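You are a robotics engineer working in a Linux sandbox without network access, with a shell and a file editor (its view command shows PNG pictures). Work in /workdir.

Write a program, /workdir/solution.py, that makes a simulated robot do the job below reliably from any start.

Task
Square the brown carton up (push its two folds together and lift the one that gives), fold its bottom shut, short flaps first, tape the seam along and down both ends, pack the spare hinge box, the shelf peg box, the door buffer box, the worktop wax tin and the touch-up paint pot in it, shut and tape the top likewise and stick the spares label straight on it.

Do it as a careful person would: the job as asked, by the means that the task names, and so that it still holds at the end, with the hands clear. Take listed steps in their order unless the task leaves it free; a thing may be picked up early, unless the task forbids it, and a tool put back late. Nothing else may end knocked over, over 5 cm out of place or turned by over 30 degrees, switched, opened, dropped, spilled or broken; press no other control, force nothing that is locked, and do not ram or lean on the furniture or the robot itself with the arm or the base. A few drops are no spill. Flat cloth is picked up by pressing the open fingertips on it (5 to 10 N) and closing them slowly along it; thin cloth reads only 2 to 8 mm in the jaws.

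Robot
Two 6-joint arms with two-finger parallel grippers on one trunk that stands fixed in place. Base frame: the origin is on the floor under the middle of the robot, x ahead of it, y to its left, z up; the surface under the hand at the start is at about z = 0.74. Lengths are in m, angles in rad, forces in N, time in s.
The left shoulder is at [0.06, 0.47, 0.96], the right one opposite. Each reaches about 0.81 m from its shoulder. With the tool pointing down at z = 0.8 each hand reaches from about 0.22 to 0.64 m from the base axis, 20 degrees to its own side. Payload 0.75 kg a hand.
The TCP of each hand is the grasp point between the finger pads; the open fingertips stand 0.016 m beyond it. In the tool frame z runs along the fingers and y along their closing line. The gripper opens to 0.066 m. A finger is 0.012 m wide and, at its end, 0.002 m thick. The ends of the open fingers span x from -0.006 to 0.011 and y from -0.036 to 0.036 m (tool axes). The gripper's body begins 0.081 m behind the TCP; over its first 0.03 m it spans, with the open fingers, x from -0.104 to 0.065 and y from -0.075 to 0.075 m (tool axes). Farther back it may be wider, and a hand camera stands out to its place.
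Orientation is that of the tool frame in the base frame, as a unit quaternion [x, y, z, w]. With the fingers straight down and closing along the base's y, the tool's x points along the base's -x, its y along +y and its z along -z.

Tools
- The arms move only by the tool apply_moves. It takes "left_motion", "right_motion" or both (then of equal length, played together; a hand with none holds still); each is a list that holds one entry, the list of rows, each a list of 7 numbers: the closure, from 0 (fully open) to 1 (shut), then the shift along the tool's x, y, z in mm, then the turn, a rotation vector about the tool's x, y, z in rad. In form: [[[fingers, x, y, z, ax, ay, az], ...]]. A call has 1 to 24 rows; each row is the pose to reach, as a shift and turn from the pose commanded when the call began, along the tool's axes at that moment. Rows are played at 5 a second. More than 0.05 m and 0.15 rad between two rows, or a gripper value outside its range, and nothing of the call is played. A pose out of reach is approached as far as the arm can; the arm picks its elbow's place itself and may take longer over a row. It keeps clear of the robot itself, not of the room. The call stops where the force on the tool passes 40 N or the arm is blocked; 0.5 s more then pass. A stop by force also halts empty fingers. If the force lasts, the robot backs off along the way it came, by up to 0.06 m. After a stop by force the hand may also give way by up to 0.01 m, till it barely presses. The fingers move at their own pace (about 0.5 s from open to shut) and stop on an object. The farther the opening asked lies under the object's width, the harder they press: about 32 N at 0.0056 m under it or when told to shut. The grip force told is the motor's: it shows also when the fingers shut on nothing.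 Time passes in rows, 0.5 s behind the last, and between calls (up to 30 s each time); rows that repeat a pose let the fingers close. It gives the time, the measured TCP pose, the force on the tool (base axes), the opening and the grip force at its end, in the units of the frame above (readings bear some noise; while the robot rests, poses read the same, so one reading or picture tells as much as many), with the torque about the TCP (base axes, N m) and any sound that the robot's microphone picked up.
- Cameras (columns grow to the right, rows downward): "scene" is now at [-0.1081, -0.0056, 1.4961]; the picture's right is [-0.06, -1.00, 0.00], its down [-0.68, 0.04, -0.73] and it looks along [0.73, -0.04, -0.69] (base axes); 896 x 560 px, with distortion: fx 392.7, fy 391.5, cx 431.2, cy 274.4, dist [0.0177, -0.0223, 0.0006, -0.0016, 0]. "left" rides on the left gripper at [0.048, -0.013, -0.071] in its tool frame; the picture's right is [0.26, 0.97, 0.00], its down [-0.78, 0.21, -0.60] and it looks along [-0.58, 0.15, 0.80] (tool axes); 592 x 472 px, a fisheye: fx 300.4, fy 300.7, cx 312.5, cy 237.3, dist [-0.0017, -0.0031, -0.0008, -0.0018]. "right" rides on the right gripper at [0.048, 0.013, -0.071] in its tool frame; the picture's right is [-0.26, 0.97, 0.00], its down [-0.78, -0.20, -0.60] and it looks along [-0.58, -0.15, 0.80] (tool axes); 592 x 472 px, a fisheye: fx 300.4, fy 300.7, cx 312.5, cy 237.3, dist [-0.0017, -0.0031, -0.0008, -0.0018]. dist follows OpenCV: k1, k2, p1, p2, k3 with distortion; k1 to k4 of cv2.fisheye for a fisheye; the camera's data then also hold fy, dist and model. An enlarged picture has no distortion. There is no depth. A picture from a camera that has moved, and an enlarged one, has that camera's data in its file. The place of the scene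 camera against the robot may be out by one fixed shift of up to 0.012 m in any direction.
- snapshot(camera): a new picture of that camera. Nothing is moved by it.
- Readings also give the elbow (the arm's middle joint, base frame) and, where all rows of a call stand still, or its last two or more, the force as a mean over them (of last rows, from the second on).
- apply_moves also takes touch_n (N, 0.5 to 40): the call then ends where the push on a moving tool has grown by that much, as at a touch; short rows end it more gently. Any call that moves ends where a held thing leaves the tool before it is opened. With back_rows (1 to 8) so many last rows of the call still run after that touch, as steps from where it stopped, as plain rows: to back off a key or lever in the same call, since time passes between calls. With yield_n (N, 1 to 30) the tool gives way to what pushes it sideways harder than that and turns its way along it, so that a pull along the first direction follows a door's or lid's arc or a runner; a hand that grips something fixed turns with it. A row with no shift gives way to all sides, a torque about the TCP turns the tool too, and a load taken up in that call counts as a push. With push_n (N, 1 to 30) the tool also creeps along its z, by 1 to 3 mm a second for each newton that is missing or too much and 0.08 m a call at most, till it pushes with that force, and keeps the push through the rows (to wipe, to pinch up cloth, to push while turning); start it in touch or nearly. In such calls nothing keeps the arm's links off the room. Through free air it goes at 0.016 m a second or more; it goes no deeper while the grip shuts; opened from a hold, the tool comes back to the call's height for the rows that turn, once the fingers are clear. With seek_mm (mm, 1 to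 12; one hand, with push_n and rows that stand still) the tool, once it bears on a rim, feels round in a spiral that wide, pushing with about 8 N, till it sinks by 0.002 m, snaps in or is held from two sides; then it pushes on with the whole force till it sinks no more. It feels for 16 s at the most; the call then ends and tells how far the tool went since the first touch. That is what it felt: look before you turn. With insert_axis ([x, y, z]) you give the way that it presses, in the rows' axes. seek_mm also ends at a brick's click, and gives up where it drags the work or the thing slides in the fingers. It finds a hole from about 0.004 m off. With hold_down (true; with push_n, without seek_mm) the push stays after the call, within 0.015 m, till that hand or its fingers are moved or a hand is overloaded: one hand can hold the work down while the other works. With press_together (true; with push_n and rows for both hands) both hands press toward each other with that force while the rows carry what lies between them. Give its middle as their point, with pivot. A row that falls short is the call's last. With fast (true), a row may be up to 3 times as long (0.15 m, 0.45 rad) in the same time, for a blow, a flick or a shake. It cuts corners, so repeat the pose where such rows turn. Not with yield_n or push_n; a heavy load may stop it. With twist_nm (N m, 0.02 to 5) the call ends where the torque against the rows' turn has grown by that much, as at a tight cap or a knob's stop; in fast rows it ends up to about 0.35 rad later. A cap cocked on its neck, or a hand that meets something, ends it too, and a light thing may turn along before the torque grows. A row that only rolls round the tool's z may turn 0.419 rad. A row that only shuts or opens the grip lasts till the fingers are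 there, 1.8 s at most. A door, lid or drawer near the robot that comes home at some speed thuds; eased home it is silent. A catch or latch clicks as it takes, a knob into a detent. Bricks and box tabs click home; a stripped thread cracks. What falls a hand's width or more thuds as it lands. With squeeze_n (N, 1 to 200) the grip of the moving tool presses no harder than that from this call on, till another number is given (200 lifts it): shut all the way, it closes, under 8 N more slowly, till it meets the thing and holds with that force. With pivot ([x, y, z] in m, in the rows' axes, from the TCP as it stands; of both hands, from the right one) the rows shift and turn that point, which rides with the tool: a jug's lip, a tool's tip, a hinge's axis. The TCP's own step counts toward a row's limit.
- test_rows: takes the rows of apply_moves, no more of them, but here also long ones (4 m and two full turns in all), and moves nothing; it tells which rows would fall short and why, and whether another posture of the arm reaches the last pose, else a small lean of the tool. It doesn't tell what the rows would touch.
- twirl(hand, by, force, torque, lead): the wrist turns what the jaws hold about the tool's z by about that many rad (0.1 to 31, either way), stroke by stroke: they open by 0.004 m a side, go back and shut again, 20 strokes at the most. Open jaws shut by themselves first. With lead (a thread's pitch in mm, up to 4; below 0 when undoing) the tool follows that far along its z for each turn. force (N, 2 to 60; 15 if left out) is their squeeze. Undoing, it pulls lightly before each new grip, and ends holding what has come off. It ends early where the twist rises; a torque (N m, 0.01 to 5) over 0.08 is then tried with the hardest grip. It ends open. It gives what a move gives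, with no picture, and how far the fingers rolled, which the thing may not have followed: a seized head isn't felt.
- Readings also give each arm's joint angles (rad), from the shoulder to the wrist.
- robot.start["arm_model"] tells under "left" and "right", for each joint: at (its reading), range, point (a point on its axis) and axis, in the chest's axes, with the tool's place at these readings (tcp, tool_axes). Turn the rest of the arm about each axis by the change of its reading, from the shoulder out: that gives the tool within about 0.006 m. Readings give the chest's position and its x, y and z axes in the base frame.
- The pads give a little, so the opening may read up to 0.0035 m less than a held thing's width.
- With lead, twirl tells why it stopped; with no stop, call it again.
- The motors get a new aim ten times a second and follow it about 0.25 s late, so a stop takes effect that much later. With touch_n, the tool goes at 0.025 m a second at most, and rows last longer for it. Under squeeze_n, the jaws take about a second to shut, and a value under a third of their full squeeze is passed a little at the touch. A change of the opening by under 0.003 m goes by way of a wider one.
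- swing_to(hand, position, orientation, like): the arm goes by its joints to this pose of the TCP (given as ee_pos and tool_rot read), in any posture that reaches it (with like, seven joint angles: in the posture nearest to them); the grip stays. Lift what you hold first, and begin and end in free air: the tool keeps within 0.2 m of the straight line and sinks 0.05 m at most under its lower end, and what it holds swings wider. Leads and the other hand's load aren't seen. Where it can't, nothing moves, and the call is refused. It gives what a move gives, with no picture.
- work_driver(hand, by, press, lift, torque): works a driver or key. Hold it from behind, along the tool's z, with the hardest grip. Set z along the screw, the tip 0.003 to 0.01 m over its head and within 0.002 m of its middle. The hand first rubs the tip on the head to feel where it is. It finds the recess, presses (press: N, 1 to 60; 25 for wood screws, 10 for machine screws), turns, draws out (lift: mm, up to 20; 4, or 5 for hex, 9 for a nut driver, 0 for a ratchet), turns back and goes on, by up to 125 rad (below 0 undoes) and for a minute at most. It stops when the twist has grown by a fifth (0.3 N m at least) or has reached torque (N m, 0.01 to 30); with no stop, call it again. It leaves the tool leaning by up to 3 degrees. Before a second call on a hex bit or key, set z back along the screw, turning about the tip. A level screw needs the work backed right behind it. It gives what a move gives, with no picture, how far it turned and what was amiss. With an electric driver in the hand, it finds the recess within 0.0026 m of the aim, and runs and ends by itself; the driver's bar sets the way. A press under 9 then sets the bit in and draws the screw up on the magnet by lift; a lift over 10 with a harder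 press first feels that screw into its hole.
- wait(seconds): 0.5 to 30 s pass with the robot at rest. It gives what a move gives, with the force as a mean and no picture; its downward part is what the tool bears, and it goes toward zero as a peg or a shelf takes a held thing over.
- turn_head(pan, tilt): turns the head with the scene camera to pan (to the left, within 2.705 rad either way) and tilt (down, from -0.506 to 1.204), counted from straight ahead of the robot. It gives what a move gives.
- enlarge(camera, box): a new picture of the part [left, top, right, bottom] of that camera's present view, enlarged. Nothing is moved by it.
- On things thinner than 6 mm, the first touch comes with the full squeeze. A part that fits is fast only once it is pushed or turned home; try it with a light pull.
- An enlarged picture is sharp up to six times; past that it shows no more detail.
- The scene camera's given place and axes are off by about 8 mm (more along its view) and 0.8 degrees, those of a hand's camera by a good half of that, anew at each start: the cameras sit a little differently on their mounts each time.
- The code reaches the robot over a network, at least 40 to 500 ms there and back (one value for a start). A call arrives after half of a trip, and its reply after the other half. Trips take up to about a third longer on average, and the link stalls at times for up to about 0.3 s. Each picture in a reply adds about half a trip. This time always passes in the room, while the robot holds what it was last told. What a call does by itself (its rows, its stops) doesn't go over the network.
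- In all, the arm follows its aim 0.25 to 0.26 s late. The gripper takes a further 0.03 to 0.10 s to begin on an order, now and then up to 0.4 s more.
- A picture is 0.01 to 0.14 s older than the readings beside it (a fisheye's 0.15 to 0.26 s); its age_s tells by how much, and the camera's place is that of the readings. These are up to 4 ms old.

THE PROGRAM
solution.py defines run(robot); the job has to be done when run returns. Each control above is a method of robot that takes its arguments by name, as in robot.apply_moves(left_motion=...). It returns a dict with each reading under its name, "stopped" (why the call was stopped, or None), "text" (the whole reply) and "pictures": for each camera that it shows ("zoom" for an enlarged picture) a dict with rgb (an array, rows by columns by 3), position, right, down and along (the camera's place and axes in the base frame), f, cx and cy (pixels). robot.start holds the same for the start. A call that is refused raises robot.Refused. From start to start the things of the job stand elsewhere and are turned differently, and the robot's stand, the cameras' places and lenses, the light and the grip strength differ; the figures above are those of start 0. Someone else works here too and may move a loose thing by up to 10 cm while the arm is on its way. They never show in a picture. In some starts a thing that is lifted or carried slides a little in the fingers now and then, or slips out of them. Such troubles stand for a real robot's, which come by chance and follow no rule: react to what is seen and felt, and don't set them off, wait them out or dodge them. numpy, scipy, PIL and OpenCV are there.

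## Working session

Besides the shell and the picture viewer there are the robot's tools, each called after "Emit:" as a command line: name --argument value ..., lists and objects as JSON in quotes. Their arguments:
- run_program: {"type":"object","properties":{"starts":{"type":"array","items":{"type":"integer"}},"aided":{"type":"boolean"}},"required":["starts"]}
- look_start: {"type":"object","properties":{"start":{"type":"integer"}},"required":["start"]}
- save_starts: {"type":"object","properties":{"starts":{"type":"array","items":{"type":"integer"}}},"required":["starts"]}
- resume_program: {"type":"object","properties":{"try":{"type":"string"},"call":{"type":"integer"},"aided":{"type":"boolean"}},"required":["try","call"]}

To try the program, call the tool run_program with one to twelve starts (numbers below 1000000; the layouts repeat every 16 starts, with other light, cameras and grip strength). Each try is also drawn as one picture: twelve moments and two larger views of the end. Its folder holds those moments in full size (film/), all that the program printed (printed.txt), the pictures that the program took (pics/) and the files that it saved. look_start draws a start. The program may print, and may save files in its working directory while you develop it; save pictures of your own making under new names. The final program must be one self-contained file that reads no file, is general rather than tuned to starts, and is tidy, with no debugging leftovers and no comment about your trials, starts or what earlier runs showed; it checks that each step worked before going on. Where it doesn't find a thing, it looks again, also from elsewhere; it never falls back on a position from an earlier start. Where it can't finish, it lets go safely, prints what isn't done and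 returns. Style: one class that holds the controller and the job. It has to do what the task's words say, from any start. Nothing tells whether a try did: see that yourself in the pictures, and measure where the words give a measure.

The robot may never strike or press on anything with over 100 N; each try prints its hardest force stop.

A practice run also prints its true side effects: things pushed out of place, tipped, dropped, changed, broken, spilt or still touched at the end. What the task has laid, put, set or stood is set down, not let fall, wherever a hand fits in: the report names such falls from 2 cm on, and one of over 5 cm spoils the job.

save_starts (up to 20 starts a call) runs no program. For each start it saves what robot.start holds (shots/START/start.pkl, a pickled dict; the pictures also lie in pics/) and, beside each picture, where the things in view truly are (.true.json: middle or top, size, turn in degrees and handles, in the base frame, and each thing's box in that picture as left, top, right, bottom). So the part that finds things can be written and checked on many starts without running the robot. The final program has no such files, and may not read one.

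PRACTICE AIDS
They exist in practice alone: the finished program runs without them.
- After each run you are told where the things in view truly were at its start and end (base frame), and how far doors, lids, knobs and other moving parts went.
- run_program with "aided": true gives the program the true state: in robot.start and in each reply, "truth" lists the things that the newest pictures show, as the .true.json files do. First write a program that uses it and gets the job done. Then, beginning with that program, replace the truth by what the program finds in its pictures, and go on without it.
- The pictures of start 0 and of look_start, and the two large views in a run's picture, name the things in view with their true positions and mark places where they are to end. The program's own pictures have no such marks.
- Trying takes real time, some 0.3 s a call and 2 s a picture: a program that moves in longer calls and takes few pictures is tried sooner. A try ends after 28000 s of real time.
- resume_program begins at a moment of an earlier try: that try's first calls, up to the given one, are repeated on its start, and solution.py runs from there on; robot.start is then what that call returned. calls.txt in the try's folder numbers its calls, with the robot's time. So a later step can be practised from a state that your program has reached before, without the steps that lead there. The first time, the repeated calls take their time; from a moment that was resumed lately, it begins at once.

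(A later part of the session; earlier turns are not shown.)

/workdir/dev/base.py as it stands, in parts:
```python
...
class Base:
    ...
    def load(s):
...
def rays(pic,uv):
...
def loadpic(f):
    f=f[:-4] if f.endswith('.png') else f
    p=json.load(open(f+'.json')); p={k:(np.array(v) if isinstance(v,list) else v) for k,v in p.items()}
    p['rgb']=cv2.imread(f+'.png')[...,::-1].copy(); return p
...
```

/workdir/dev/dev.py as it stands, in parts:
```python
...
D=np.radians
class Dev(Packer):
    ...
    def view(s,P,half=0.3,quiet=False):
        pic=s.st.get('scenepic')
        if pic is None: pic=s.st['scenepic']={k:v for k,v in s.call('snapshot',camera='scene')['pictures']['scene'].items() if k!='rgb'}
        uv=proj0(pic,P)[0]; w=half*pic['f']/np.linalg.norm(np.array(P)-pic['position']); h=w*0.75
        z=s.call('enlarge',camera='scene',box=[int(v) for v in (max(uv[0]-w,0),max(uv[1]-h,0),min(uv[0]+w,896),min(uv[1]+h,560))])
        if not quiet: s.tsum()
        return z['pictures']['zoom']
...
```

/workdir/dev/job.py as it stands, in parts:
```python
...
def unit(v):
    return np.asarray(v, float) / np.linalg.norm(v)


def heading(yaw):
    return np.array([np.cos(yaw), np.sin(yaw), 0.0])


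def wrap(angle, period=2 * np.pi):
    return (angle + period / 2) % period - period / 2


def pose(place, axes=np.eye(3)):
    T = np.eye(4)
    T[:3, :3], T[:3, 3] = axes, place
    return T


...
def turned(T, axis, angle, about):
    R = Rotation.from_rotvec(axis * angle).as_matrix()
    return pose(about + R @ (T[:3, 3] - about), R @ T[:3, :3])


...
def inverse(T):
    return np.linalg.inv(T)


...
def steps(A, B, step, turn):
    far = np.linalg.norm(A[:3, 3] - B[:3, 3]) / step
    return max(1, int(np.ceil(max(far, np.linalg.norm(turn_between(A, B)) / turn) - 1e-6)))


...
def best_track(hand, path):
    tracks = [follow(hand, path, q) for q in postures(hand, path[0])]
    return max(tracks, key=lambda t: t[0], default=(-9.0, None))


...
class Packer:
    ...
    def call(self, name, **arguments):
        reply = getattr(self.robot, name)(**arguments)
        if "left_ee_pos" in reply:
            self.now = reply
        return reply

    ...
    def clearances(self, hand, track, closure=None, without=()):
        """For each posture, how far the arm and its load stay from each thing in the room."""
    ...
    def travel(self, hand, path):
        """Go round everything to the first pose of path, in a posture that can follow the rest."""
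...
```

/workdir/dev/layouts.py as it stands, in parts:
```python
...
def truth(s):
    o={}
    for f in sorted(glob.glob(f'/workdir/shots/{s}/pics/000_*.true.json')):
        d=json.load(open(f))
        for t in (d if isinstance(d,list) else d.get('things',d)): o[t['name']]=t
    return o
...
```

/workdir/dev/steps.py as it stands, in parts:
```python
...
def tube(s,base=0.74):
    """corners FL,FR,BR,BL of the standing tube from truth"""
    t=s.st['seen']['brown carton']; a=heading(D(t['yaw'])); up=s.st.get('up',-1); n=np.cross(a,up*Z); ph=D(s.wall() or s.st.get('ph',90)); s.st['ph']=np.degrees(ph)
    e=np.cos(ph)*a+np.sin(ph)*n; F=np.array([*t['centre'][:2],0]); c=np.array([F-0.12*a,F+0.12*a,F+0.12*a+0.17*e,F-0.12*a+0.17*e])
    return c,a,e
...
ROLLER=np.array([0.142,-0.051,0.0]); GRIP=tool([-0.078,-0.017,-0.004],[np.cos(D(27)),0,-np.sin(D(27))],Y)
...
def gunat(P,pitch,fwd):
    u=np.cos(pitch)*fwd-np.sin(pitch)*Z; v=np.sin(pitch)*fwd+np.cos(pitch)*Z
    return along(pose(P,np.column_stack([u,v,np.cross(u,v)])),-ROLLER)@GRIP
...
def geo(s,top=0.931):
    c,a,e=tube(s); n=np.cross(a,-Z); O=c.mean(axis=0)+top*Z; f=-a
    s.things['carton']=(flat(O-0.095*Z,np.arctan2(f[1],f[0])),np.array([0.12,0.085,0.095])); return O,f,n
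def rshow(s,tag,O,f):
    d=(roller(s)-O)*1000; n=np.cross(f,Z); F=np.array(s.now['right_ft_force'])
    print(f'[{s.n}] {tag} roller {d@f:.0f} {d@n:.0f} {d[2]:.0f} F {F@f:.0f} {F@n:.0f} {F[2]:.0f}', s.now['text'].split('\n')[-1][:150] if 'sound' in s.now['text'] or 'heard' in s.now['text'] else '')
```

View /workdir/runs/049_start13/film.png

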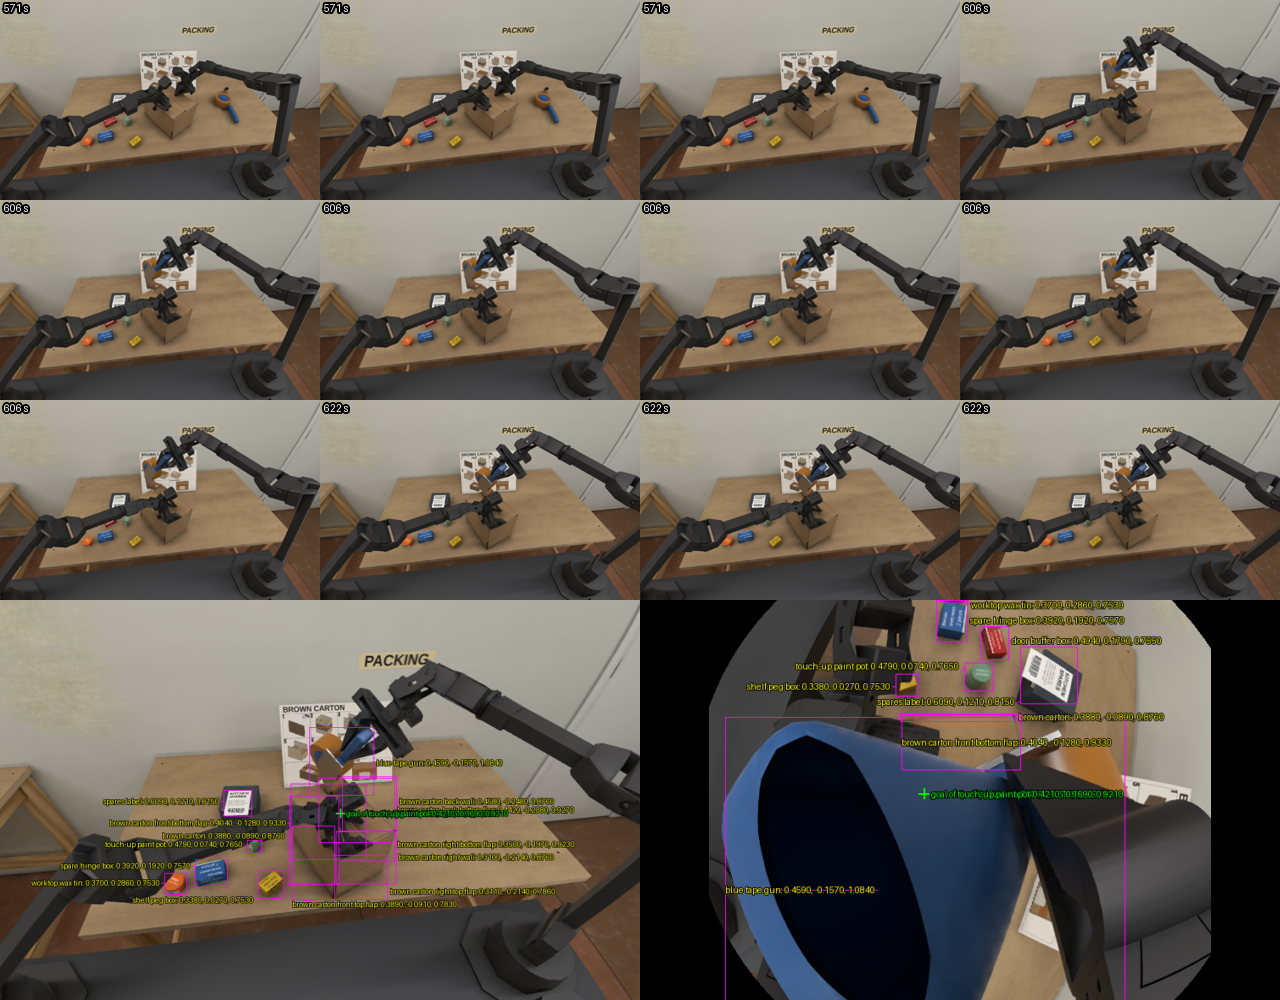

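```bash
cd /workdir; cat > solution.py <<'E'
import sys; sys.path.insert(0,'/workdir/dev')
from steps import *
def run(robot):
    s=Dev(robot,('049',275)); O,f,n=geo(s)
    s.view(O+0.05*f+0.04*Z,0.11); s.call('snapshot',camera='left')
    s.by('right',0.06*Z,step=0.01); rshow(s,'up',O,f); s.view(O+0.05*f+0.06*Z,0.11); s.call('snapshot',camera='left')
    s.by('right',0.06*Z,step=0.01); rshow(s,'up',O,f); s.view(O+0.05*f+0.1*Z,0.13)
    s.by('left',0.04*Z,step=0.01); s.view(O+0.05*f+0.06*Z,0.15)
E
```

```text
(no output)
```

Emit:
resume_program --try "049_start13" --call 275 --aided true

```text
start 13: the program ran to its end; ended at 628 s after 9 calls; force stops 0; side effects: spares carton front bottom is still touched; spares gun is still touched; spares carton back bottom is still touched; picture: runs/050_start13/film.png
truly, at the start (base frame, m): brown carton middle [0.487, -0.142, 0.742], turned -112.0 degrees; spare hinge box middle [0.392, 0.192, 0.757], turned 100.0 degrees; brown carton inside top [0.445, -0.126, 0.828], turned -112.0 degrees; shelf peg box middle [0.338, 0.027, 0.753], turned -52.0 degrees; door buffer box middle [0.494, 0.179, 0.755], turned -62.0 degrees; worktop wax tin middle [0.37, 0.286, 0.753], turned -118.0 degrees; touch-up paint pot middle [0.48, 0.069, 0.765], turned -167.0 degrees; spares label middle [0.609, 0.121, 0.815], turned -94.0 degrees; brown carton left bottom flap middle [0.416, -0.076, 0.749], turned to 0.0 degrees (shut 90.0, open 0.0); brown carton front bottom flap middle [0.399, -0.107, 0.742], turned to 0.0 degrees (shut 90.0, open 0.0); brown carton back bottom flap middle [0.337, -0.265, 0.752], turned to 0.0 degrees (shut 90.0, open 0.0); brown carton left wall middle [0.499, -0.109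, 0.749], turned to 2.0 degrees (shut 90.0, open 0.0); label feeder middle [0.635, 0.119, 0.777], turned -94.0 degrees; brown carton back wall middle [0.424, -0.3, 0.752], turned to 178.0 degrees (shut 90.0, open 0.0); brown carton left top flap middle [0.583, -0.143, 0.749], turned to 0.0 degrees (shut 90.0, open 0.0); brown carton front top flap middle [0.574, -0.177, 0.742], turned to 0.0 degrees (shut 90.0, open 0.0)
truly, at the end (base frame, m): brown carton middle [0.417, -0.07, 0.876], turned -158.0 degrees; spare hinge box middle [0.392, 0.192, 0.757], turned 100.0 degrees; brown carton inside top [0.449, -0.151, 0.921], turned -158.0 degrees; shelf peg box middle [0.338, 0.027, 0.753], turned -52.0 degrees; door buffer box middle [0.494, 0.179, 0.755], turned -62.0 degrees; worktop wax tin middle [0.37, 0.286, 0.753], turned -118.0 degrees; touch-up paint pot middle [0.479, 0.074, 0.765], turned -164.0 degrees; spares label middle [0.609, 0.121, 0.815], turned -94.0 degrees; brown carton right bottom flap middle [0.376, -0.181, 0.923], turned to 89.8 degrees (shut 90.0, open 0.0); brown carton back bottom flap middle [0.466, -0.198, 0.95], turned to 57.7 degrees (shut 90.0, open 0.0); blue tape gun middle [0.455, -0.159, 1.204], turned 11.0 degrees; brown carton right wall middle [0.335, -0.196, 0.876], turned to 89.4 degrees (shut 90.0, open 0.0); brown carton front bottom flap middle [0.43, -0.101, 0.955], turned to 49.4 degrees (shut 90.0, open 0.0); brown carton back wall middle [0.48, -0.232, 0.876], turned to 90.6 degrees (shut 90.0, open 0.0); brown carton left bottom flap middle [0.522, -0.122, 0.925], turned to 87.7 degrees (shut 90.0, open 0.0); brown carton right top flap middle [0.336, -0.196, 0.787], turned to 0.5 degrees (shut 90.0, open 0.0)
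truly, parts that move: brown carton left bottom flap turns from 90 (shut) to 0 (open) degrees: 0 at the start, 0 to 90 on the way, 87.7 at the end; brown carton front bottom flap turns from 90 (shut) to 0 (open) degrees: 0 at the start, 0 to 85.8 on the way, 49.4 at the end; brown carton back bottom flap turns from 90 (shut) to 0 (open) degrees: 0 at the start, 0 to 90.3 on the way, 57.7 at the end; brown carton left wall turns from 90 (shut) to 0 (open) degrees: 2 at the start, 2 to 2 on the way, 2 at the end; brown carton back wall turns from 90 (shut) to 0 (open) degrees: 178 at the start, 88 to 178 on the way, 90.6 at the end; brown carton left top flap turns from 90 (shut) to 0 (open) degrees: 0 at the start, -0.7 to 0 on the way, -0.7 at the end; brown carton front top flap turns from 90 (shut) to 0 (open) degrees: 0 at the start, 0 to 9.8 on the way, 1.9 at the end; brown carton right bottom flap turns from 90 (shut) to 0 (open) degrees: 90 at the start, 89.8 to 90.1 on the way, 89.8 at the end
   T[276] wall 92.0 | bot L90.0 R90.1 F85.8 B90.3 | top R0.5 | ([0.388, -0.091, 0.876], -159.0, 90)
[278] up roller 57 -16 71 F -3 -0 -7 
   T[279] wall 91.8 | bot L90.0 R90.1 F84.5 B90.3 | top R0.5 | ([0.388, -0.09, 0.876], -159.0, 90)
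[281] up roller 59 -16 131 F -4 2 -7 
   T[282] wall 91.5 | bot L90.0 R90.1 F82.7 B90.3 | top R0.5 | ([0.389, -0.09, 0.876], -159.0, 90)
   T[284] wall 89.4 | bot L87.7 R89.8 F49.4 B57.7 | top R0.5 | ([0.417, -0.07, 0.876], -158.0, 90)
```

```bash
cd /workdir; python3 dev/mont.py last -6 3 600
```

```text
/workdir/runs/050_start13 6 (1800, 956)
```

View /workdir/tmp/m.png

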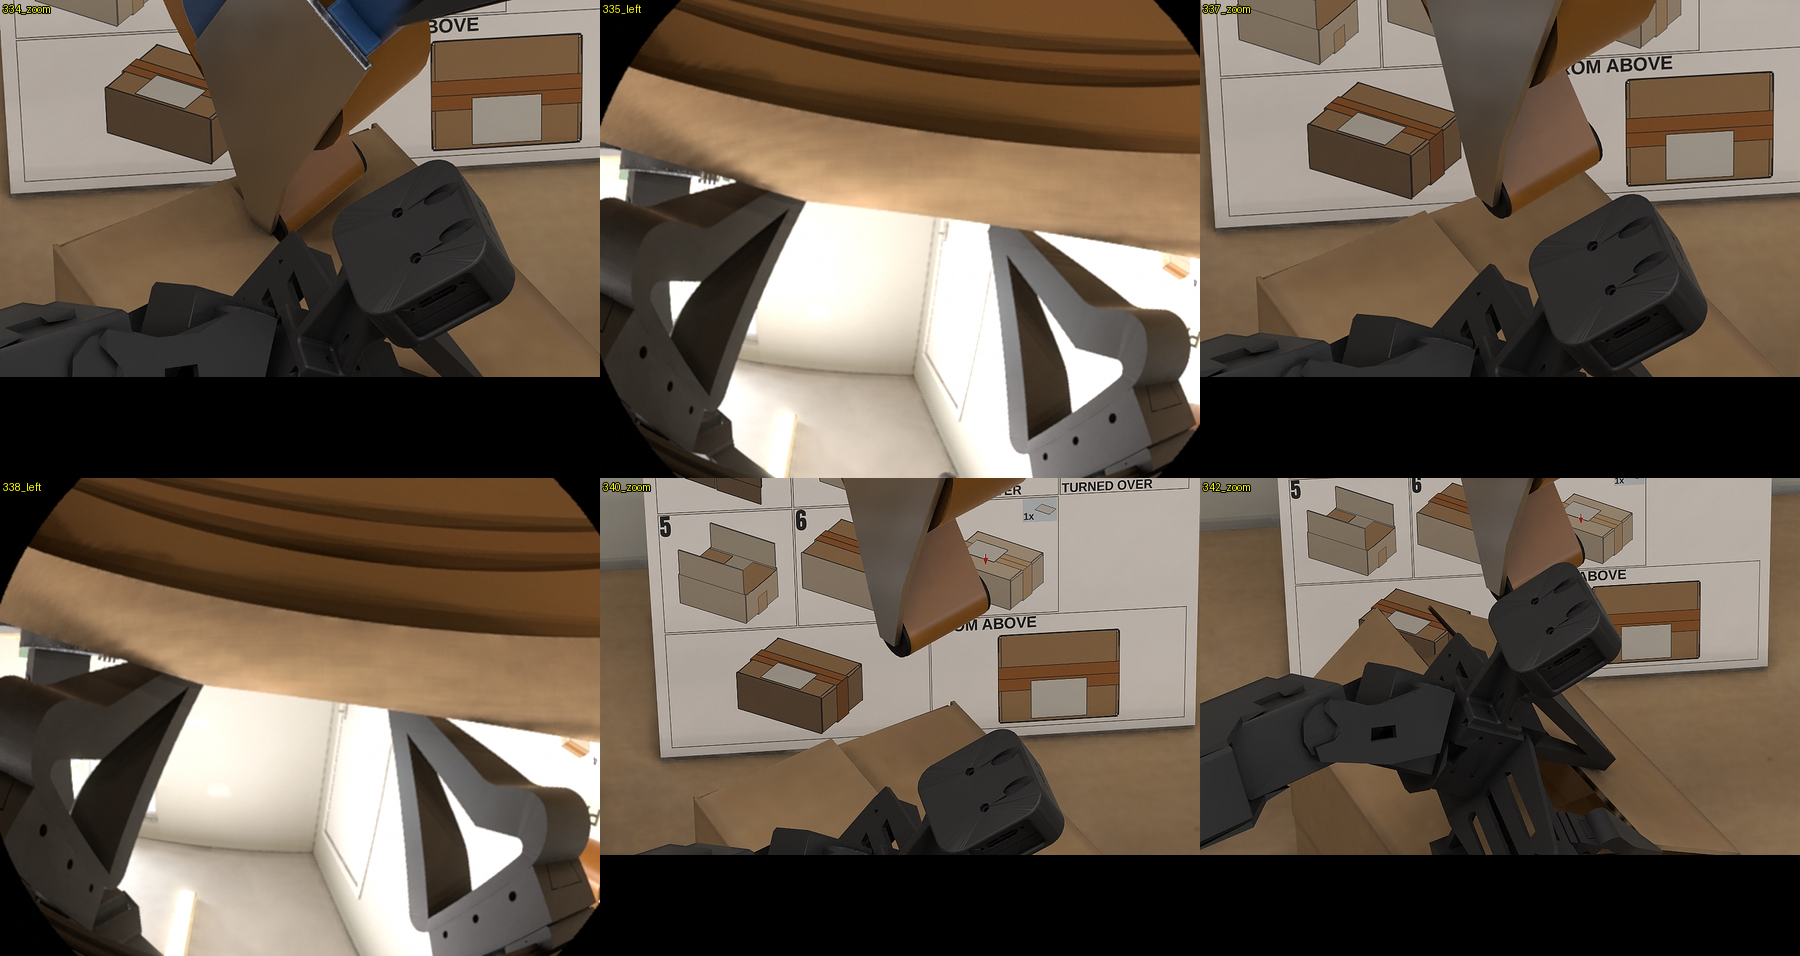

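```bash
cd /workdir; cat dev/gun.py; ls tmp | head -50; python3 - <<'E'
import json
t=json.load(open('/workdir/shots/13/pics/000_scene.true.json'))
print(type(t))
for e in (t if isinstance(t,list) else t['things']):
    if 'gun' in e['name'] or 'label' in e['name'] or 'inside' in e['name'] or e['name']=='brown carton': print(e)
E
```

```text
from ctl import *
def gunframe(c,yaw):
    u=np.array([np.cos(yaw),np.sin(yaw),0]); return pose(c,np.column_stack([u,np.cross(Z,u),Z]))
ROLLER=np.array([0.142,-0.051,0.0])
def gripframe(u=-0.06,el=D(70),w=0.0):
    return frame([u,-0.017,w],[np.cos(el),0,-np.sin(el)],y=[0,1,0])
def gunat(P,pitch,fwd):
    """gun frame with roller centre at P, nose pitched down"""
    u=np.cos(pitch)*fwd-np.sin(pitch)*Z; v=np.sin(pitch)*fwd+np.cos(pitch)*Z
    return along(pose(P,np.column_stack([u,v,np.cross(u,v)])),-ROLLER)
def gtruth(s):
    t=s.truth.get('blue tape gun'); print('   gun',None if t is None else {k:v for k,v in t.items() if k not in('name','box')})
H=gripframe(-0.078,D(27),-0.004); HI=np.linalg.inv(H); X=np.array([1.,0,0]); Y=np.array([0,1.,0])
def hor(a): return np.array([np.cos(a),np.sin(a),0])
def takegun(s,G):
    T=G@H; s.swing('right',shift(T,0.1*Z),like=min(ik('right',T),key=lambda q:abs(q[3])))
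    s.go(right=[shift(T,0.04*Z)]); s.mv('right',T,step=0.01); s.go(gr=1.,hold=3)
    s.load={'right':(-4.5*Z,(HI@[0.02,0,-0.004,1])[:3])}; s.by('right',0.25*Z,step=0.02)
def roller(s): return (s.at('right')@HI@[*ROLLER,1])[:3]
dry
m.png
m0.png
m1.png
m2.png
m3.png
<class 'dict'>
{'name': 'brown carton', 'centre': [0.487, -0.142, 0.742], 'size': [0.24, 0.101, 0.004], 'yaw': -112.0, 'tilt': 0, 'foot_top_z': [0.74, 0.743]}
{'name': 'brown carton inside', 'top': [0.445, -0.126, 0.828], 'size': [0.228, 0.158], 'yaw': -112.0}
{'name': 'spares label', 'centre': [0.609, 0.121, 0.815], 'size': [0.076, 0.114, 0.0], 'yaw': -94.0, 'tilt': 0, 'foot_top_z': [0.814, 0.816], 'box': [313, 266, 352, 302]}
{'name': 'label feeder', 'centre': [0.635, 0.119, 0.777], 'size': [0.12, 0.118, 0.075], 'yaw': -94.0, 'tilt': 0, 'foot_top_z': [0.74, 0.815], 'box': [306, 259, 365, 313]}
```

```bash
cd /workdir; cat > solution.py <<'E'
import sys; sys.path.insert(0,'/workdir/dev')
from steps import *
def run(robot):
    s=Dev(robot,('050',282)); O,f,n=geo(s); cam=s.st['scenepic']['position']
    P=np.array([0.38,-0.12,1.17]); v=unit(P-cam); c=[]
    def want(axis):
        best=None
        for yaw in range(-180,180,10):
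          for p in range(-20,91,10):
            for roll in range(-90,91,15):
                T=gunat(P,D(p),heading(D(yaw))); G=T@inverse(GRIP); T=turned(T,G[:3,0],D(roll),P); G=T@inverse(GRIP)
                d=(G[:3,:3]@axis)@v
                if d>0.975: c.append((d,T))
    for axis in (Z,-Z,unit([-1,0,0]),unit([0,1,0]),unit([-1,-1,0])):
        c.clear(); want(np.array(axis,float)); c.sort(key=lambda t:-t[0])
        ok=[T for d,T in c if best_track('right',[T])[0]>0.1 and s.clearances('right',best_track('right',[T])[1]).min()>0.02]
        print(axis,len(c),len(ok))
        if not ok: continue
        try: s.travel('right',ok[0])
        except Trouble as e: print(e); continue
        G=s.at('right')@inverse(GRIP); s.view(put(G,[0.10,-0.02,0]),0.11,True); print(s.truth.get('blue tape gun'), G.round(3).tolist())
E
python3 dev/dry.py 13 r 2>&1 | tail
```

```text
dry ok 287 4.7 s
```

Emit:
resume_program --try "050_start13" --call 282 --aided true

```text
start 13: the program ran to its end; ended at 643 s after 5 calls; force stops 0; side effects: spares carton right is still touched; spares carton back bottom is still touched; spares carton front bottom is still touched; spares gun is still touched; picture: runs/051_start13/film.png
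truly, at the start (base frame, m): brown carton middle [0.487, -0.142, 0.742], turned -112.0 degrees; spare hinge box middle [0.392, 0.192, 0.757], turned 100.0 degrees; brown carton inside top [0.445, -0.126, 0.828], turned -112.0 degrees; shelf peg box middle [0.338, 0.027, 0.753], turned -52.0 degrees; door buffer box middle [0.494, 0.179, 0.755], turned -62.0 degrees; worktop wax tin middle [0.37, 0.286, 0.753], turned -118.0 degrees; touch-up paint pot middle [0.48, 0.069, 0.765], turned -167.0 degrees; spares label middle [0.609, 0.121, 0.815], turned -94.0 degrees; brown carton left bottom flap middle [0.416, -0.076, 0.749], turned to 0.0 degrees (shut 90.0, open 0.0); brown carton front bottom flap middle [0.399, -0.107, 0.742], turned to 0.0 degrees (shut 90.0, open 0.0); brown carton back bottom flap middle [0.337, -0.265, 0.752], turned to 0.0 degrees (shut 90.0, open 0.0); brown carton left wall middle [0.499, -0.109, 0.749], turned to 2.0 degrees (shut 90.0, open 0.0); label feeder middle [0.635, 0.119, 0.777], turned -94.0 degrees; brown carton back wall middle [0.424, -0.3, 0.752], turned to 178.0 degrees (shut 90.0, open 0.0); brown carton left top flap middle [0.583, -0.143, 0.749], turned to 0.0 degrees (shut 90.0, open 0.0); brown carton front top flap middle [0.574, -0.177, 0.742], turned to 0.0 degrees (shut 90.0, open 0.0)
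truly, at the end (base frame, m): brown carton middle [0.39, -0.09, 0.876], turned -159.0 degrees; spare hinge box middle [0.392, 0.192, 0.757], turned 100.0 degrees; brown carton inside top [0.421, -0.171, 0.921], turned -159.0 degrees; shelf peg box middle [0.338, 0.027, 0.753], turned -52.0 degrees; worktop wax tin middle [0.37, 0.286, 0.753], turned -118.0 degrees; touch-up paint pot middle [0.479, 0.074, 0.765], turned -164.0 degrees; spares label middle [0.609, 0.121, 0.815], turned -94.0 degrees; brown carton right bottom flap middle [0.349, -0.197, 0.923], turned to 90.1 degrees (shut 90.0, open 0.0); brown carton right wall middle [0.309, -0.214, 0.876], turned to 91.5 degrees (shut 90.0, open 0.0); brown carton back bottom flap middle [0.441, -0.21, 0.927], turned to 90.3 degrees (shut 90.0, open 0.0); brown carton front bottom flap middle [0.405, -0.13, 0.933], turned to 82.6 degrees (shut 90.0, open 0.0); blue tape gun middle [0.387, -0.263, 1.143], turned 104.0 degrees; brown carton back wall middle [0.456, -0.25, 0.876], turned to 88.5 degrees (shut 90.0, open 0.0); brown carton right top flap middle [0.31, -0.213, 0.787], turned to 0.5 degrees (shut 90.0, open 0.0); brown carton left bottom flap middle [0.497, -0.143, 0.923], turned to 90.0 degrees (shut 90.0, open 0.0); brown carton back top flap middle [0.456, -0.25, 0.783], turned to -0.1 degrees (shut 90.0, open 0.0)
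truly, parts that move: brown carton left bottom flap turns from 90 (shut) to 0 (open) degrees: 0 at the start, 0 to 90 on the way, 90 at the end; brown carton front bottom flap turns from 90 (shut) to 0 (open) degrees: 0 at the start, 0 to 85.8 on the way, 82.6 at the end; brown carton back bottom flap turns from 90 (shut) to 0 (open) degrees: 0 at the start, 0 to 90.3 on the way, 90.3 at the end; brown carton left wall turns from 90 (shut) to 0 (open) degrees: 2 at the start, 2 to 2 on the way, 2 at the end; brown carton back wall turns from 90 (shut) to 0 (open) degrees: 178 at the start, 88 to 178 on the way, 88.5 at the end; brown carton left top flap turns from 90 (shut) to 0 (open) degrees: 0 at the start, 0 to 0 on the way, 0 at the end; brown carton front top flap turns from 90 (shut) to 0 (open) degrees: 0 at the start, 0 to 0 on the way, 0 at the end; brown carton right bottom flap turns from 90 (shut) to 0 (open) degrees: 90.1 at the start, 90.1 to 90.1 on the way, 90.1 at the end
[0. 0. 1.] 57 21
{'name': 'blue tape gun', 'centre': [0.412, -0.289, 1.166], 'size': [0.307, 0.125, 0.058], 'yaw': 52.0, 'tilt': 119, 'foot_top_z': [1.037, 1.296], 'handles': [[0.349, -0.354, 1.196]]} [[0.175, 0.501, 0.848, 0.382], [0.985, -0.086, -0.153, -0.266], [-0.004, 0.861, -0.508, 1.209], [0.0, 0.0, 0.0, 1.0]]
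[-0. -0. -1.] 61 0
[-1.  0.  0.] 0 0
[0. 1. 0.] 0 0
[-0.7071 -0.7071  0.    ] 68 1
{'name': 'blue tape gun', 'centre': [0.387, -0.263, 1.143], 'size': [0.307, 0.125, 0.058], 'yaw': 104.0, 'tilt': 29, 'foot_top_z': [1.039, 1.246], 'handles': [[0.423, -0.34, 1.1]]} [[-0.32, -0.874, 0.366, 0.382], [0.882, -0.415, -0.221, -0.267], [0.345, 0.253, 0.904, 1.133], [0.0, 0.0, 0.0, 1.0]]
```

```bash
cd /workdir; python3 dev/mont.py last zoom 2 900
```

```text
/workdir/runs/051_start13 3 (1800, 1130)
```

View /workdir/tmp/m.png

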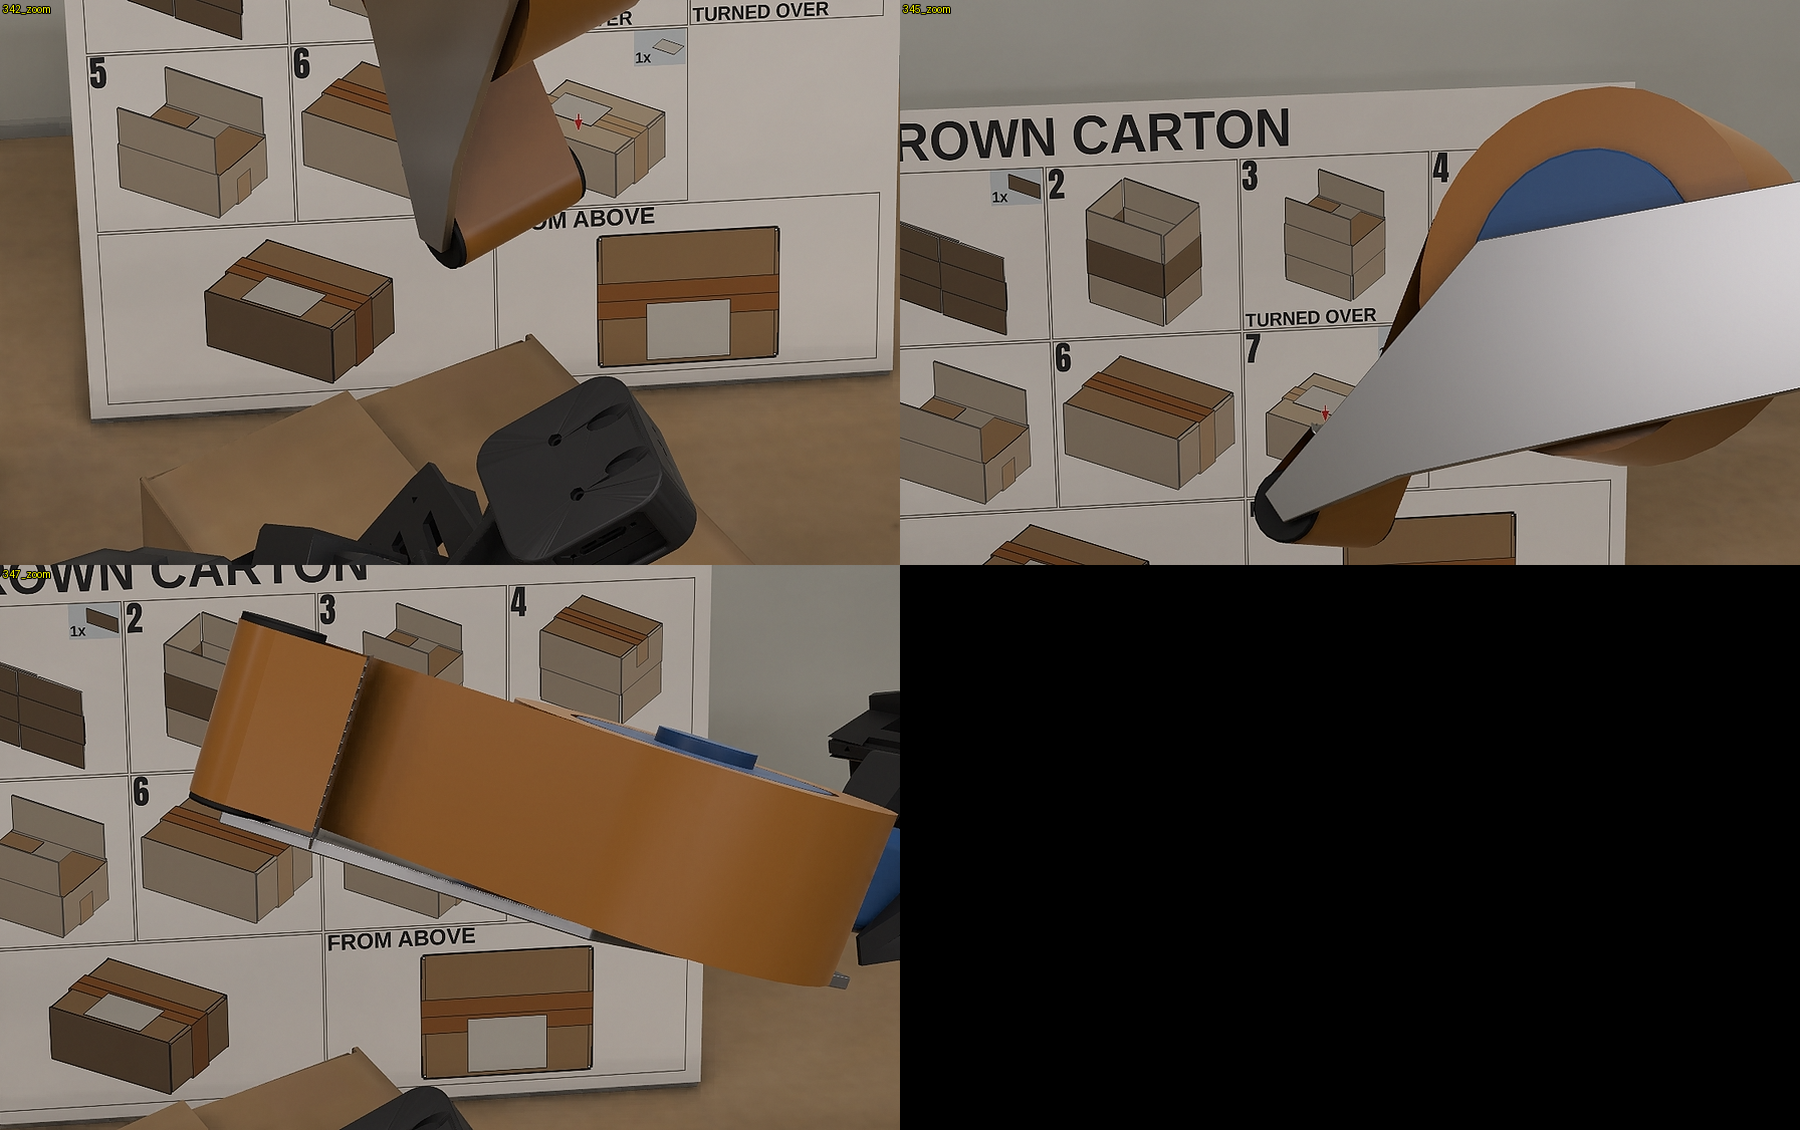

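```bash
cd /workdir; cat >> dev/steps.py <<'E'
HANDLE=np.array([-0.0943,-0.0168,-0.004])
def guntruth(s,guess=None):
    t=s.truth.get('blue tape gun')
    if t is None: return None
    G0=guess if guess is not None else s.at('right')@inverse(GRIP); c=np.array(t['centre']); h=np.array(t['handles'][0])
    def res(x):
        R=Rotation.from_rotvec(x).as_matrix()@G0[:3,:3]
        return np.r_[(R@HANDLE-(h-c))/0.0005,wrap(np.arctan2(R[1,0],R[0,0])-D(t['yaw']))/0.008*np.hypot(R[0,0],R[1,0]),(np.arccos(R[2,2])-D(t['tilt']))/0.008]
    r=least_squares(res,np.zeros(3)); G=pose(c,Rotation.from_rotvec(r.x).as_matrix()@G0[:3,:3]); s.st['gunfit']=r.cost
    return G
E
python3 - <<'E'
import json,glob,numpy as np
for k in range(16):
    t=json.load(open(f'/workdir/shots/{k}/pics/000_scene.true.json'))
    for e in t['things']:
        if 'gun' in e['name']:
            y=np.radians(e['yaw']); d=np.array(e['handles'][0])-e['centre']; print(k,e['centre'],e['yaw'],e['size'],np.round([d[0]*np.cos(y)+d[1]*np.sin(y),-d[0]*np.sin(y)+d[1]*np.cos(y),d[2]],4))
E
cat dev/dry.py
```

```text
"""kinematic mock: python3 dev/dry.py START [r]"""
import sys,runpy,io,contextlib,traceback; sys.path.insert(0,'/workdir/dev')
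from dev import *
import dev
from layouts import truth
class Mock:
    class Refused(Exception): pass
    def __init__(s,n,resume):
        s.start=pickle.load(open(f'/workdir/shots/{n%16}/start.pkl','rb')); s.start['truth']=list(truth(n%16).values()); s.pics=s.start['pictures']; s.r=dict(s.start)
        if resume: s.start['clock']=1
    def reply(s,**kw):
        c=s.ctl; r=dict(s.r,stopped=None,text='',truth=list(c.truth.values()),**kw)
        for h in HANDS:
            T=c.aim[h]; q=c.q[h]*([-1,1,1,-1,1,-1] if h=='left' else 1)
            r[h+'_ee_pos']=T[:3,3].tolist(); r[h+'_tool_rot']=Rotation.from_matrix(T[:3,:3]).as_quat().tolist(); r[h+'_joint angles']=np.insert(q,2,0).tolist()
            r[h+'_finger_gap']=0.066*(1-c.closure[h])
        return r
    def apply_moves(s,**kw):
        for h in HANDS:
            P=np.eye(4)
            for r in kw.get(h+'_motion',[[]])[0]:
                T=pose(np.array(r[1:4])/1000,Rotation.from_rotvec(r[4:]).as_matrix())
                if steps(P,T,0.05,0.15)>1: print('ROW TOO LONG',h,s.ctl.n)
                P=T
        return s.reply()
    def snapshot(s,camera): return s.reply(pictures={camera:s.pics[camera]})
    def enlarge(s,camera,box): return s.reply(pictures={'zoom':s.pics[camera]})
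    def wait(s,**kw): return s.reply()
    def turn_head(s,**kw): return s.reply()
os.makedirs('/workdir/tmp/dry',exist_ok=True); os.chdir('/workdir/tmp/dry'); open('state.pkl','wb').close()
m=Mock(int(sys.argv[1]),len(sys.argv)>2); init=Dev.__init__
def hook(s,robot,*a,**k):
    m.ctl=s; init(s,robot,*a,**k); s.now=m.reply()
Dev.__init__=hook
o=io.StringIO(); t0=time.time()
try:
    with contextlib.redirect_stdout(o): runpy.run_path('/workdir/solution.py')['run'](m)
    print('dry ok',m.ctl.n,round(time.time()-t0,1),'s')
except Exception:
    print(o.getvalue()[-300:]); print('\n'.join(l for l in traceback.format_exc().split('\n') if '^^' not in l and '~~' not in l)[-800:])
print('\n'.join([l for l in o.getvalue().split('\n') if l.startswith(('WARN','ROW','#'))][:25]))
```

```bash
cd /workdir; python3 - <<'E'
import sys; sys.path.insert(0,'dev')
from steps import *
for r in ('048','049','050','051'):
    st={}
    with open(glob.glob(f'/workdir/runs/{r}*/state.pkl')[0],'rb') as fh:
        while True:
            try: k,v=pickle.load(fh); st[k]=v
            except Exception: break
    last=None
    for k in sorted(st):
        if k<{'048':240,'049':259,'050':275,'051':282}[r]: continue
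        d=pickle.loads(st[k]); t=d['truth'].get('blue tape gun')
        if t is None or t==last: continue
        last=t
        if r=='048':
            y=D(t['yaw']); dd=np.array(t['handles'][0])-t['centre']; print(r,k,t,np.round([dd@heading(y),dd@heading(y+np.pi/2),dd[2]],4)); continue
        class S: pass
        s=S(); s.truth=d['truth']; s.st={}; G0=d['aim']['right']@inverse(GRIP); G=guntruth(s,G0)
        E=inverse(G0)@G
        print(r,k,'err rot(u,v,w)',np.degrees(Rotation.from_matrix(E[:3,:3]).as_rotvec()).round(1),'centre',(E[:3,3]*1000).round(0),'roller',((put(G,ROLLER)-put(G0,ROLLER))*1000).round(0),'w',G[:3,2].round(3),round(s.st['gunfit'],1))
E
```

```text
049 260 err rot(u,v,w) [-1.8  0.9  0.2] centre [-0.  2. -2.] roller [ 0.  2. -3.] w [0.02  0.029 0.999] 1.3
049 262 err rot(u,v,w) [-2.6 -2.2 -2.4] centre [ 6. -8.  5.] roller [ -1. -15. -11.] w [ 0.493 -0.868  0.058] 6.4
049 265 err rot(u,v,w) [-0.2 -2.6  2.4] centre [ 9. -0. 11.] roller [ 17. -10.  -8.] w [ 0.471 -0.881  0.042] 8.1
049 268 err rot(u,v,w) [ 1.  -2.5  0.9] centre [10. -8.  8.] roller [  8. -11. -11.] w [ 0.449 -0.893  0.023] 7.7
049 271 err rot(u,v,w) [-0.5 -2.5  1.8] centre [18. -9. 10.] roller [ 15. -10. -18.] w [ 0.467 -0.884  0.04 ] 6.8
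049 273 err rot(u,v,w) [-6.5 -4.4  5.6] centre [15.  6. 12.] roller [ 39. -11.  -4.] w [ 0.52  -0.844  0.129] 9.9
049 275 err rot(u,v,w) [-14.6 -10.2   2.6] centre [ 9.  1. 18.] roller [ 40. -41.  -1.] w [ 0.569 -0.773  0.28 ] 4.4
050 276 err rot(u,v,w) [-14.   -8.2   4.3] centre [ 9.  3. 15.] roller [ 41. -31.  -0.] w [ 0.578 -0.778  0.247] 5.1
050 279 err rot(u,v,w) [-5.5 -6.6 -3.1] centre [ 8. -3. 18.] roller [ 14. -37.  -8.] w [ 0.505 -0.851  0.146] 4.9
050 280 err rot(u,v,w) [-5.3 -6.6 -2.7] centre [ 7. -2. 18.] roller [ 14. -37.  -7.] w [ 0.502 -0.853  0.146] 6.8
050 282 err rot(u,v,w) [-4.5 -7.1 -2.9] centre [ 8. -3. 18.] roller [ 14. -37.  -8.] w [ 0.489 -0.86   0.146] 7.6
050 284 err rot(u,v,w) [-4.4 -7.1 -2.5] centre [ 7. -2. 18.] roller [ 15. -37.  -7.] w [ 0.486 -0.862  0.146] 12.6
051 283 err rot(u,v,w) [ -4.4 -63.6 -47. ] centre [117.  18.  53.] roller [ 102.  -48. -115.] w [ 0.489 -0.86   0.146] 7.6
051 285 err rot(u,v,w) [  8.3 -35.6  -8. ] centre [-19. -24.  55.] roller [  75.  -65. -104.] w [ 0.537 -0.692 -0.483] 4.7
051 287 err rot(u,v,w) [ 2.8 -2.9 -4.1] centre [ 4. -5. 10.] roller [18.  3.  9.] w [ 0.414 -0.248  0.876] 3.2
```

```bash
cd /workdir; ls runs/051*/pics | tail; python3 - <<'E'
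import sys; sys.path.insert(0,'dev')
from steps import *
from base import *
import base
st={}
with open(glob.glob(f'/workdir/runs/051*/state.pkl')[0],'rb') as fh:
    while True:
        try: k,v=pickle.load(fh); st[k]=v
        except Exception: break
d=pickle.loads(st[285])
class S: pass
s=S(); s.truth=d['truth']; s.st={}; G=guntruth(s,d['aim']['right']@inverse(GRIP))
pic=loadpic(glob.glob('/workdir/runs/051*/pics/345_zoom.png')[0]); print(pic['rgb'].shape)
k=pic['rgb'].shape[1]/900
for name,uv in dict(rollerc=(1285,510),p1=(1285,521),p0=(1266,494),p2=(1400,478),p3=(1799,388),p4=(1480,241),p5=(1799,182),blade=(1315,428),rb=(1290,543),rollbot=(1650,463)).items():
    r=rays(pic,np.array([[(uv[0]-900)*k,uv[1]*k]]))[0]; Gi=inverse(G); o=put(Gi,pic['position']); r=Gi[:3,:3]@r
    t=(-0.029-o[2])/r[2]; print(name,((o+t*r)*1000).round(0))
E
sed -n 1,60p dev/base.py
```

```text
342_zoom.json
342_zoom.png
345_zoom.json
345_zoom.png
347_zoom.json
347_zoom.png
(563, 896, 3)
rollerc [140. -54. -29.]
p1 [140. -57. -29.]
p0 [147. -48. -29.]
p2 [ 96. -47. -29.]
p3 [-31. -33. -29.]
p4 [ 65.  24. -29.]
p5 [-33.  24. -29.]
blade [127. -28. -29.]
rb [138. -65. -29.]
rollbot [ 13. -50. -29.]
import numpy as np, os, sys, time, pickle, glob, json
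from scipy.spatial.transform import Rotation as Rot
import cv2
from kin import *
np.set_printoptions(precision=4, suppress=True, linewidth=160)
def unit(v): v=np.asarray(v,float); return v/np.linalg.norm(v)
def pose(p,R):
    T=np.eye(4); T[:3,:3]=R; T[:3,3]=p; return T
def frame(p,z,y=None,x=None):
    z=unit(z)
    if y is not None:
        y=np.asarray(y,float); y=unit(y-z*(y@z)); x=np.cross(y,z)
    else:
        x=np.asarray(x,float); x=unit(x-z*(x@z)); y=np.cross(z,x)
    return pose(p,np.column_stack([x,y,z]))
def shift(T,d):
    T=T.copy(); T[:3,3]+=d; return T
def along(T,d):
    return shift(T,T[:3,:3]@np.asarray(d,float))
def turned(T,axis,ang,about=None):
    R=Rot.from_rotvec(unit(axis)*ang).as_matrix(); c=T[:3,3] if about is None else np.asarray(about)
    return pose(c+R@(T[:3,3]-c),R@T[:3,:3])
def between(A,B,t):
    rv=Rot.from_matrix(B[:3,:3]@A[:3,:3].T).as_rotvec()
    return pose(A[:3,3]*(1-t)+B[:3,3]*t,Rot.from_rotvec(rv*t).as_matrix()@A[:3,:3])
def apart(A,B):
    return np.linalg.norm(A[:3,3]-B[:3,3]), Rot.from_matrix(B[:3,:3]@A[:3,:3].T).magnitude()
def down(p,yaw=0.): return pose(p,Rz(yaw)@np.diag([-1.,1,-1]))
D=np.radians
HANDS=('left','right')
class Base:
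    def __init__(s,robot):
        s.robot=robot; s.r=robot.start; s.n=0; s.t0=time.time()
        s.st={}
        s.cmd={h:s.at(h) for h in HANDS}; s.grip={h:0. for h in HANDS}
        if s.r.get('clock',0)>0 or 'left_ee_pos' not in s.r: s.load()
    def key(s): return np.array([s.r['clock']*0.01,*s.r['left_ee_pos'],*s.r['right_ee_pos'],s.r['left_finger_gap'],s.r['right_finger_gap']])
    def load(s):
        k=s.key(); best=(1e9,None,None)
        for f in sorted(glob.glob('/workdir/runs/*/state.pkl'),key=os.path.getmtime)[-60:]:
            with open(f,'rb') as fh:
                while True:
                    try: kk,v=pickle.load(fh)
                    except Exception: break
                    if not isinstance(kk,str) and np.abs(kk-k).sum()<=best[0]: best=(np.abs(kk-k).sum(),v,f)
        if best[0]<0.03: s.cmd,s.grip,s.st=pickle.loads(best[1])
        print('state',best[2],round(best[0],4))
    def save(s):
        with open('state.pkl','ab') as f: pickle.dump((s.key(),pickle.dumps((s.cmd,s.grip,s.st))),f)
    def call(s,name,**kw):
        s.save()
        r=getattr(s.robot,name)(**kw); s.n+=1
        if 'left_ee_pos' in r: s.r=r
        return r
    def at(s,h): return pose(s.r[h+'_ee_pos'],Rot.from_quat(s.r[h+'_tool_rot']).as_matrix())
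    def q(s,h): return q6(h,s.r[h+'_joint angles'])
    def force(s,h): return np.array(s.r[h+'_ft_force'])
    def gap(s,h): return s.r[h+'_finger_gap']
    def show(s,tag='',hands=HANDS):
        o=f'[{s.n} t={s.r["clock"]}] {tag}'
```

```bash
cd /workdir; cat >> dev/steps.py <<'E'
def gunpose(P,pitch,fwd): return gunat(P,pitch,fwd)@inverse(GRIP)
def fixgun(s):
    G=guntruth(s); s.st['held']=inverse(s.aim['right'])@G; s.nose['right']=put(s.st['held'],ROLLER)
def tshow(s,tag,half=0.16,V=None):
    c,a,e=tube(s); O=c.mean(axis=0)+s.st.get('top',0.931)*Z
    s.view(O+0.04*Z if V is None else V,half,True); G=guntruth(s); c,a,e=tube(s); O=c.mean(axis=0)+s.st.get('top',0.931)*Z; f=-a*np.sign(-a[0]); n=np.cross(f,Z)
    d=(put(G,ROLLER)-O)*1000; F=np.array(s.now['right_ft_force']); w=G[:3,2]; u=G[:3,0]; g=lambda n:s.truth.get("brown carton "+n,{}).get("now"); e='bottom' if s.st.get('up',-1)<0 else 'top'
    print(f'[{s.n}] {tag} roller {d@f:.0f} {d@n:.0f} {d[2]:.0f} pitch {np.degrees(np.arctan2(-u[2],u@f)):.0f} w {np.degrees(w@f):.0f} {np.degrees(w[2]):.0f} F {F@f:.0f} {F@n:.0f} {F[2]:.0f} g{s.gap("right")*1000:.1f} | O {O[:2].round(3)} {np.degrees(np.arctan2(f[1],f[0])):.0f} F{g("front "+e+" flap")} B{g("back "+e+" flap")}',[k for k in s.truth if 'tape' in k and 'gun' not in k])
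def sounds(s): 
    l=[l for l in s.now['text'].split('\n') if not l.startswith(('clock','left_','right_','chest','head pan','left joints','right joints','stops so')) and 'f, cx and cy' not in l]
    if l: print('   //',l)
E
cat > solution.py <<'E'
import sys; sys.path.insert(0,'/workdir/dev')
from steps import *
def run(robot):
    s=Dev(robot,('050',282)); O,f,n=geo(s); fixgun(s)
    g=lambda x,h,p: gunpose(O+x*f+h*Z,D(p),f)@inverse(s.st['held'])
    s.travel('right',[g(0.15,0.03,60),g(0.15,-0.045,73)]); tshow(s,'over'); fixgun(s)
    s.go('right',[g(0.15,0.03,60),g(0.15,-0.045,73)],step=0.01); tshow(s,'down'); fixgun(s)
    W=[(0.15,-0.045,73,0*f),(0.132,-0.045,73,-4*f),(0.132,-0.02,68,-4*f),(0.132,0,60,-4*f),(0.1285,0.0085,60,-3*f-3*Z),(0.12,0.012,60,-7*Z),(0.09,0.012,60,-7*Z),(0.06,0.012,60,-7*Z),(0.06,0.06,60,0*Z)]
    for k,(x,h,p,F) in enumerate(W):
        s.go('right',g(x,h,p),step=0.005,push=F); sounds(s); tshow(s,k,0.13,O+0.09*f+0.02*Z)
E
python3 dev/dry.py 13 r 2>&1 | tail
```

```text
    with contextlib.redirect_stdout(o): runpy.run_path('/workdir/solution.py')['run'](m)
  File "/workdir/solution.py", line 10, in run
    s.go('right',g(x,h,p),step=0.005,push=F); sounds(s); tshow(s,k,0.13,O+0.09*f+0.02*Z)
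  File "/workdir/dev/job.py", line 315, in go
    self.move({hand: path}, push={hand: push}, **options)
  File "/workdir/dev/job.py", line 309, in move
    raise Trouble(f"the {hand} hand cannot reach {T[:3, 3].round(2)}")
job.Trouble: the right hand cannot reach [ 0.67 -0.05  0.82]
```

```bash
cd /workdir; python3 - <<'E'
p='dev/steps.py'; t=open(p).read()
t=t.replace("    G=guntruth(s); s.st['held']=","    if type(s.robot).__name__=='Mock' and 'held' in s.st: return\n    G=guntruth(s); s.st['held']=")
open(p,'w').write(t)
E
python3 dev/dry.py 13 r 2>&1 | tail
```

```text
dry ok 304 0.2 s
```

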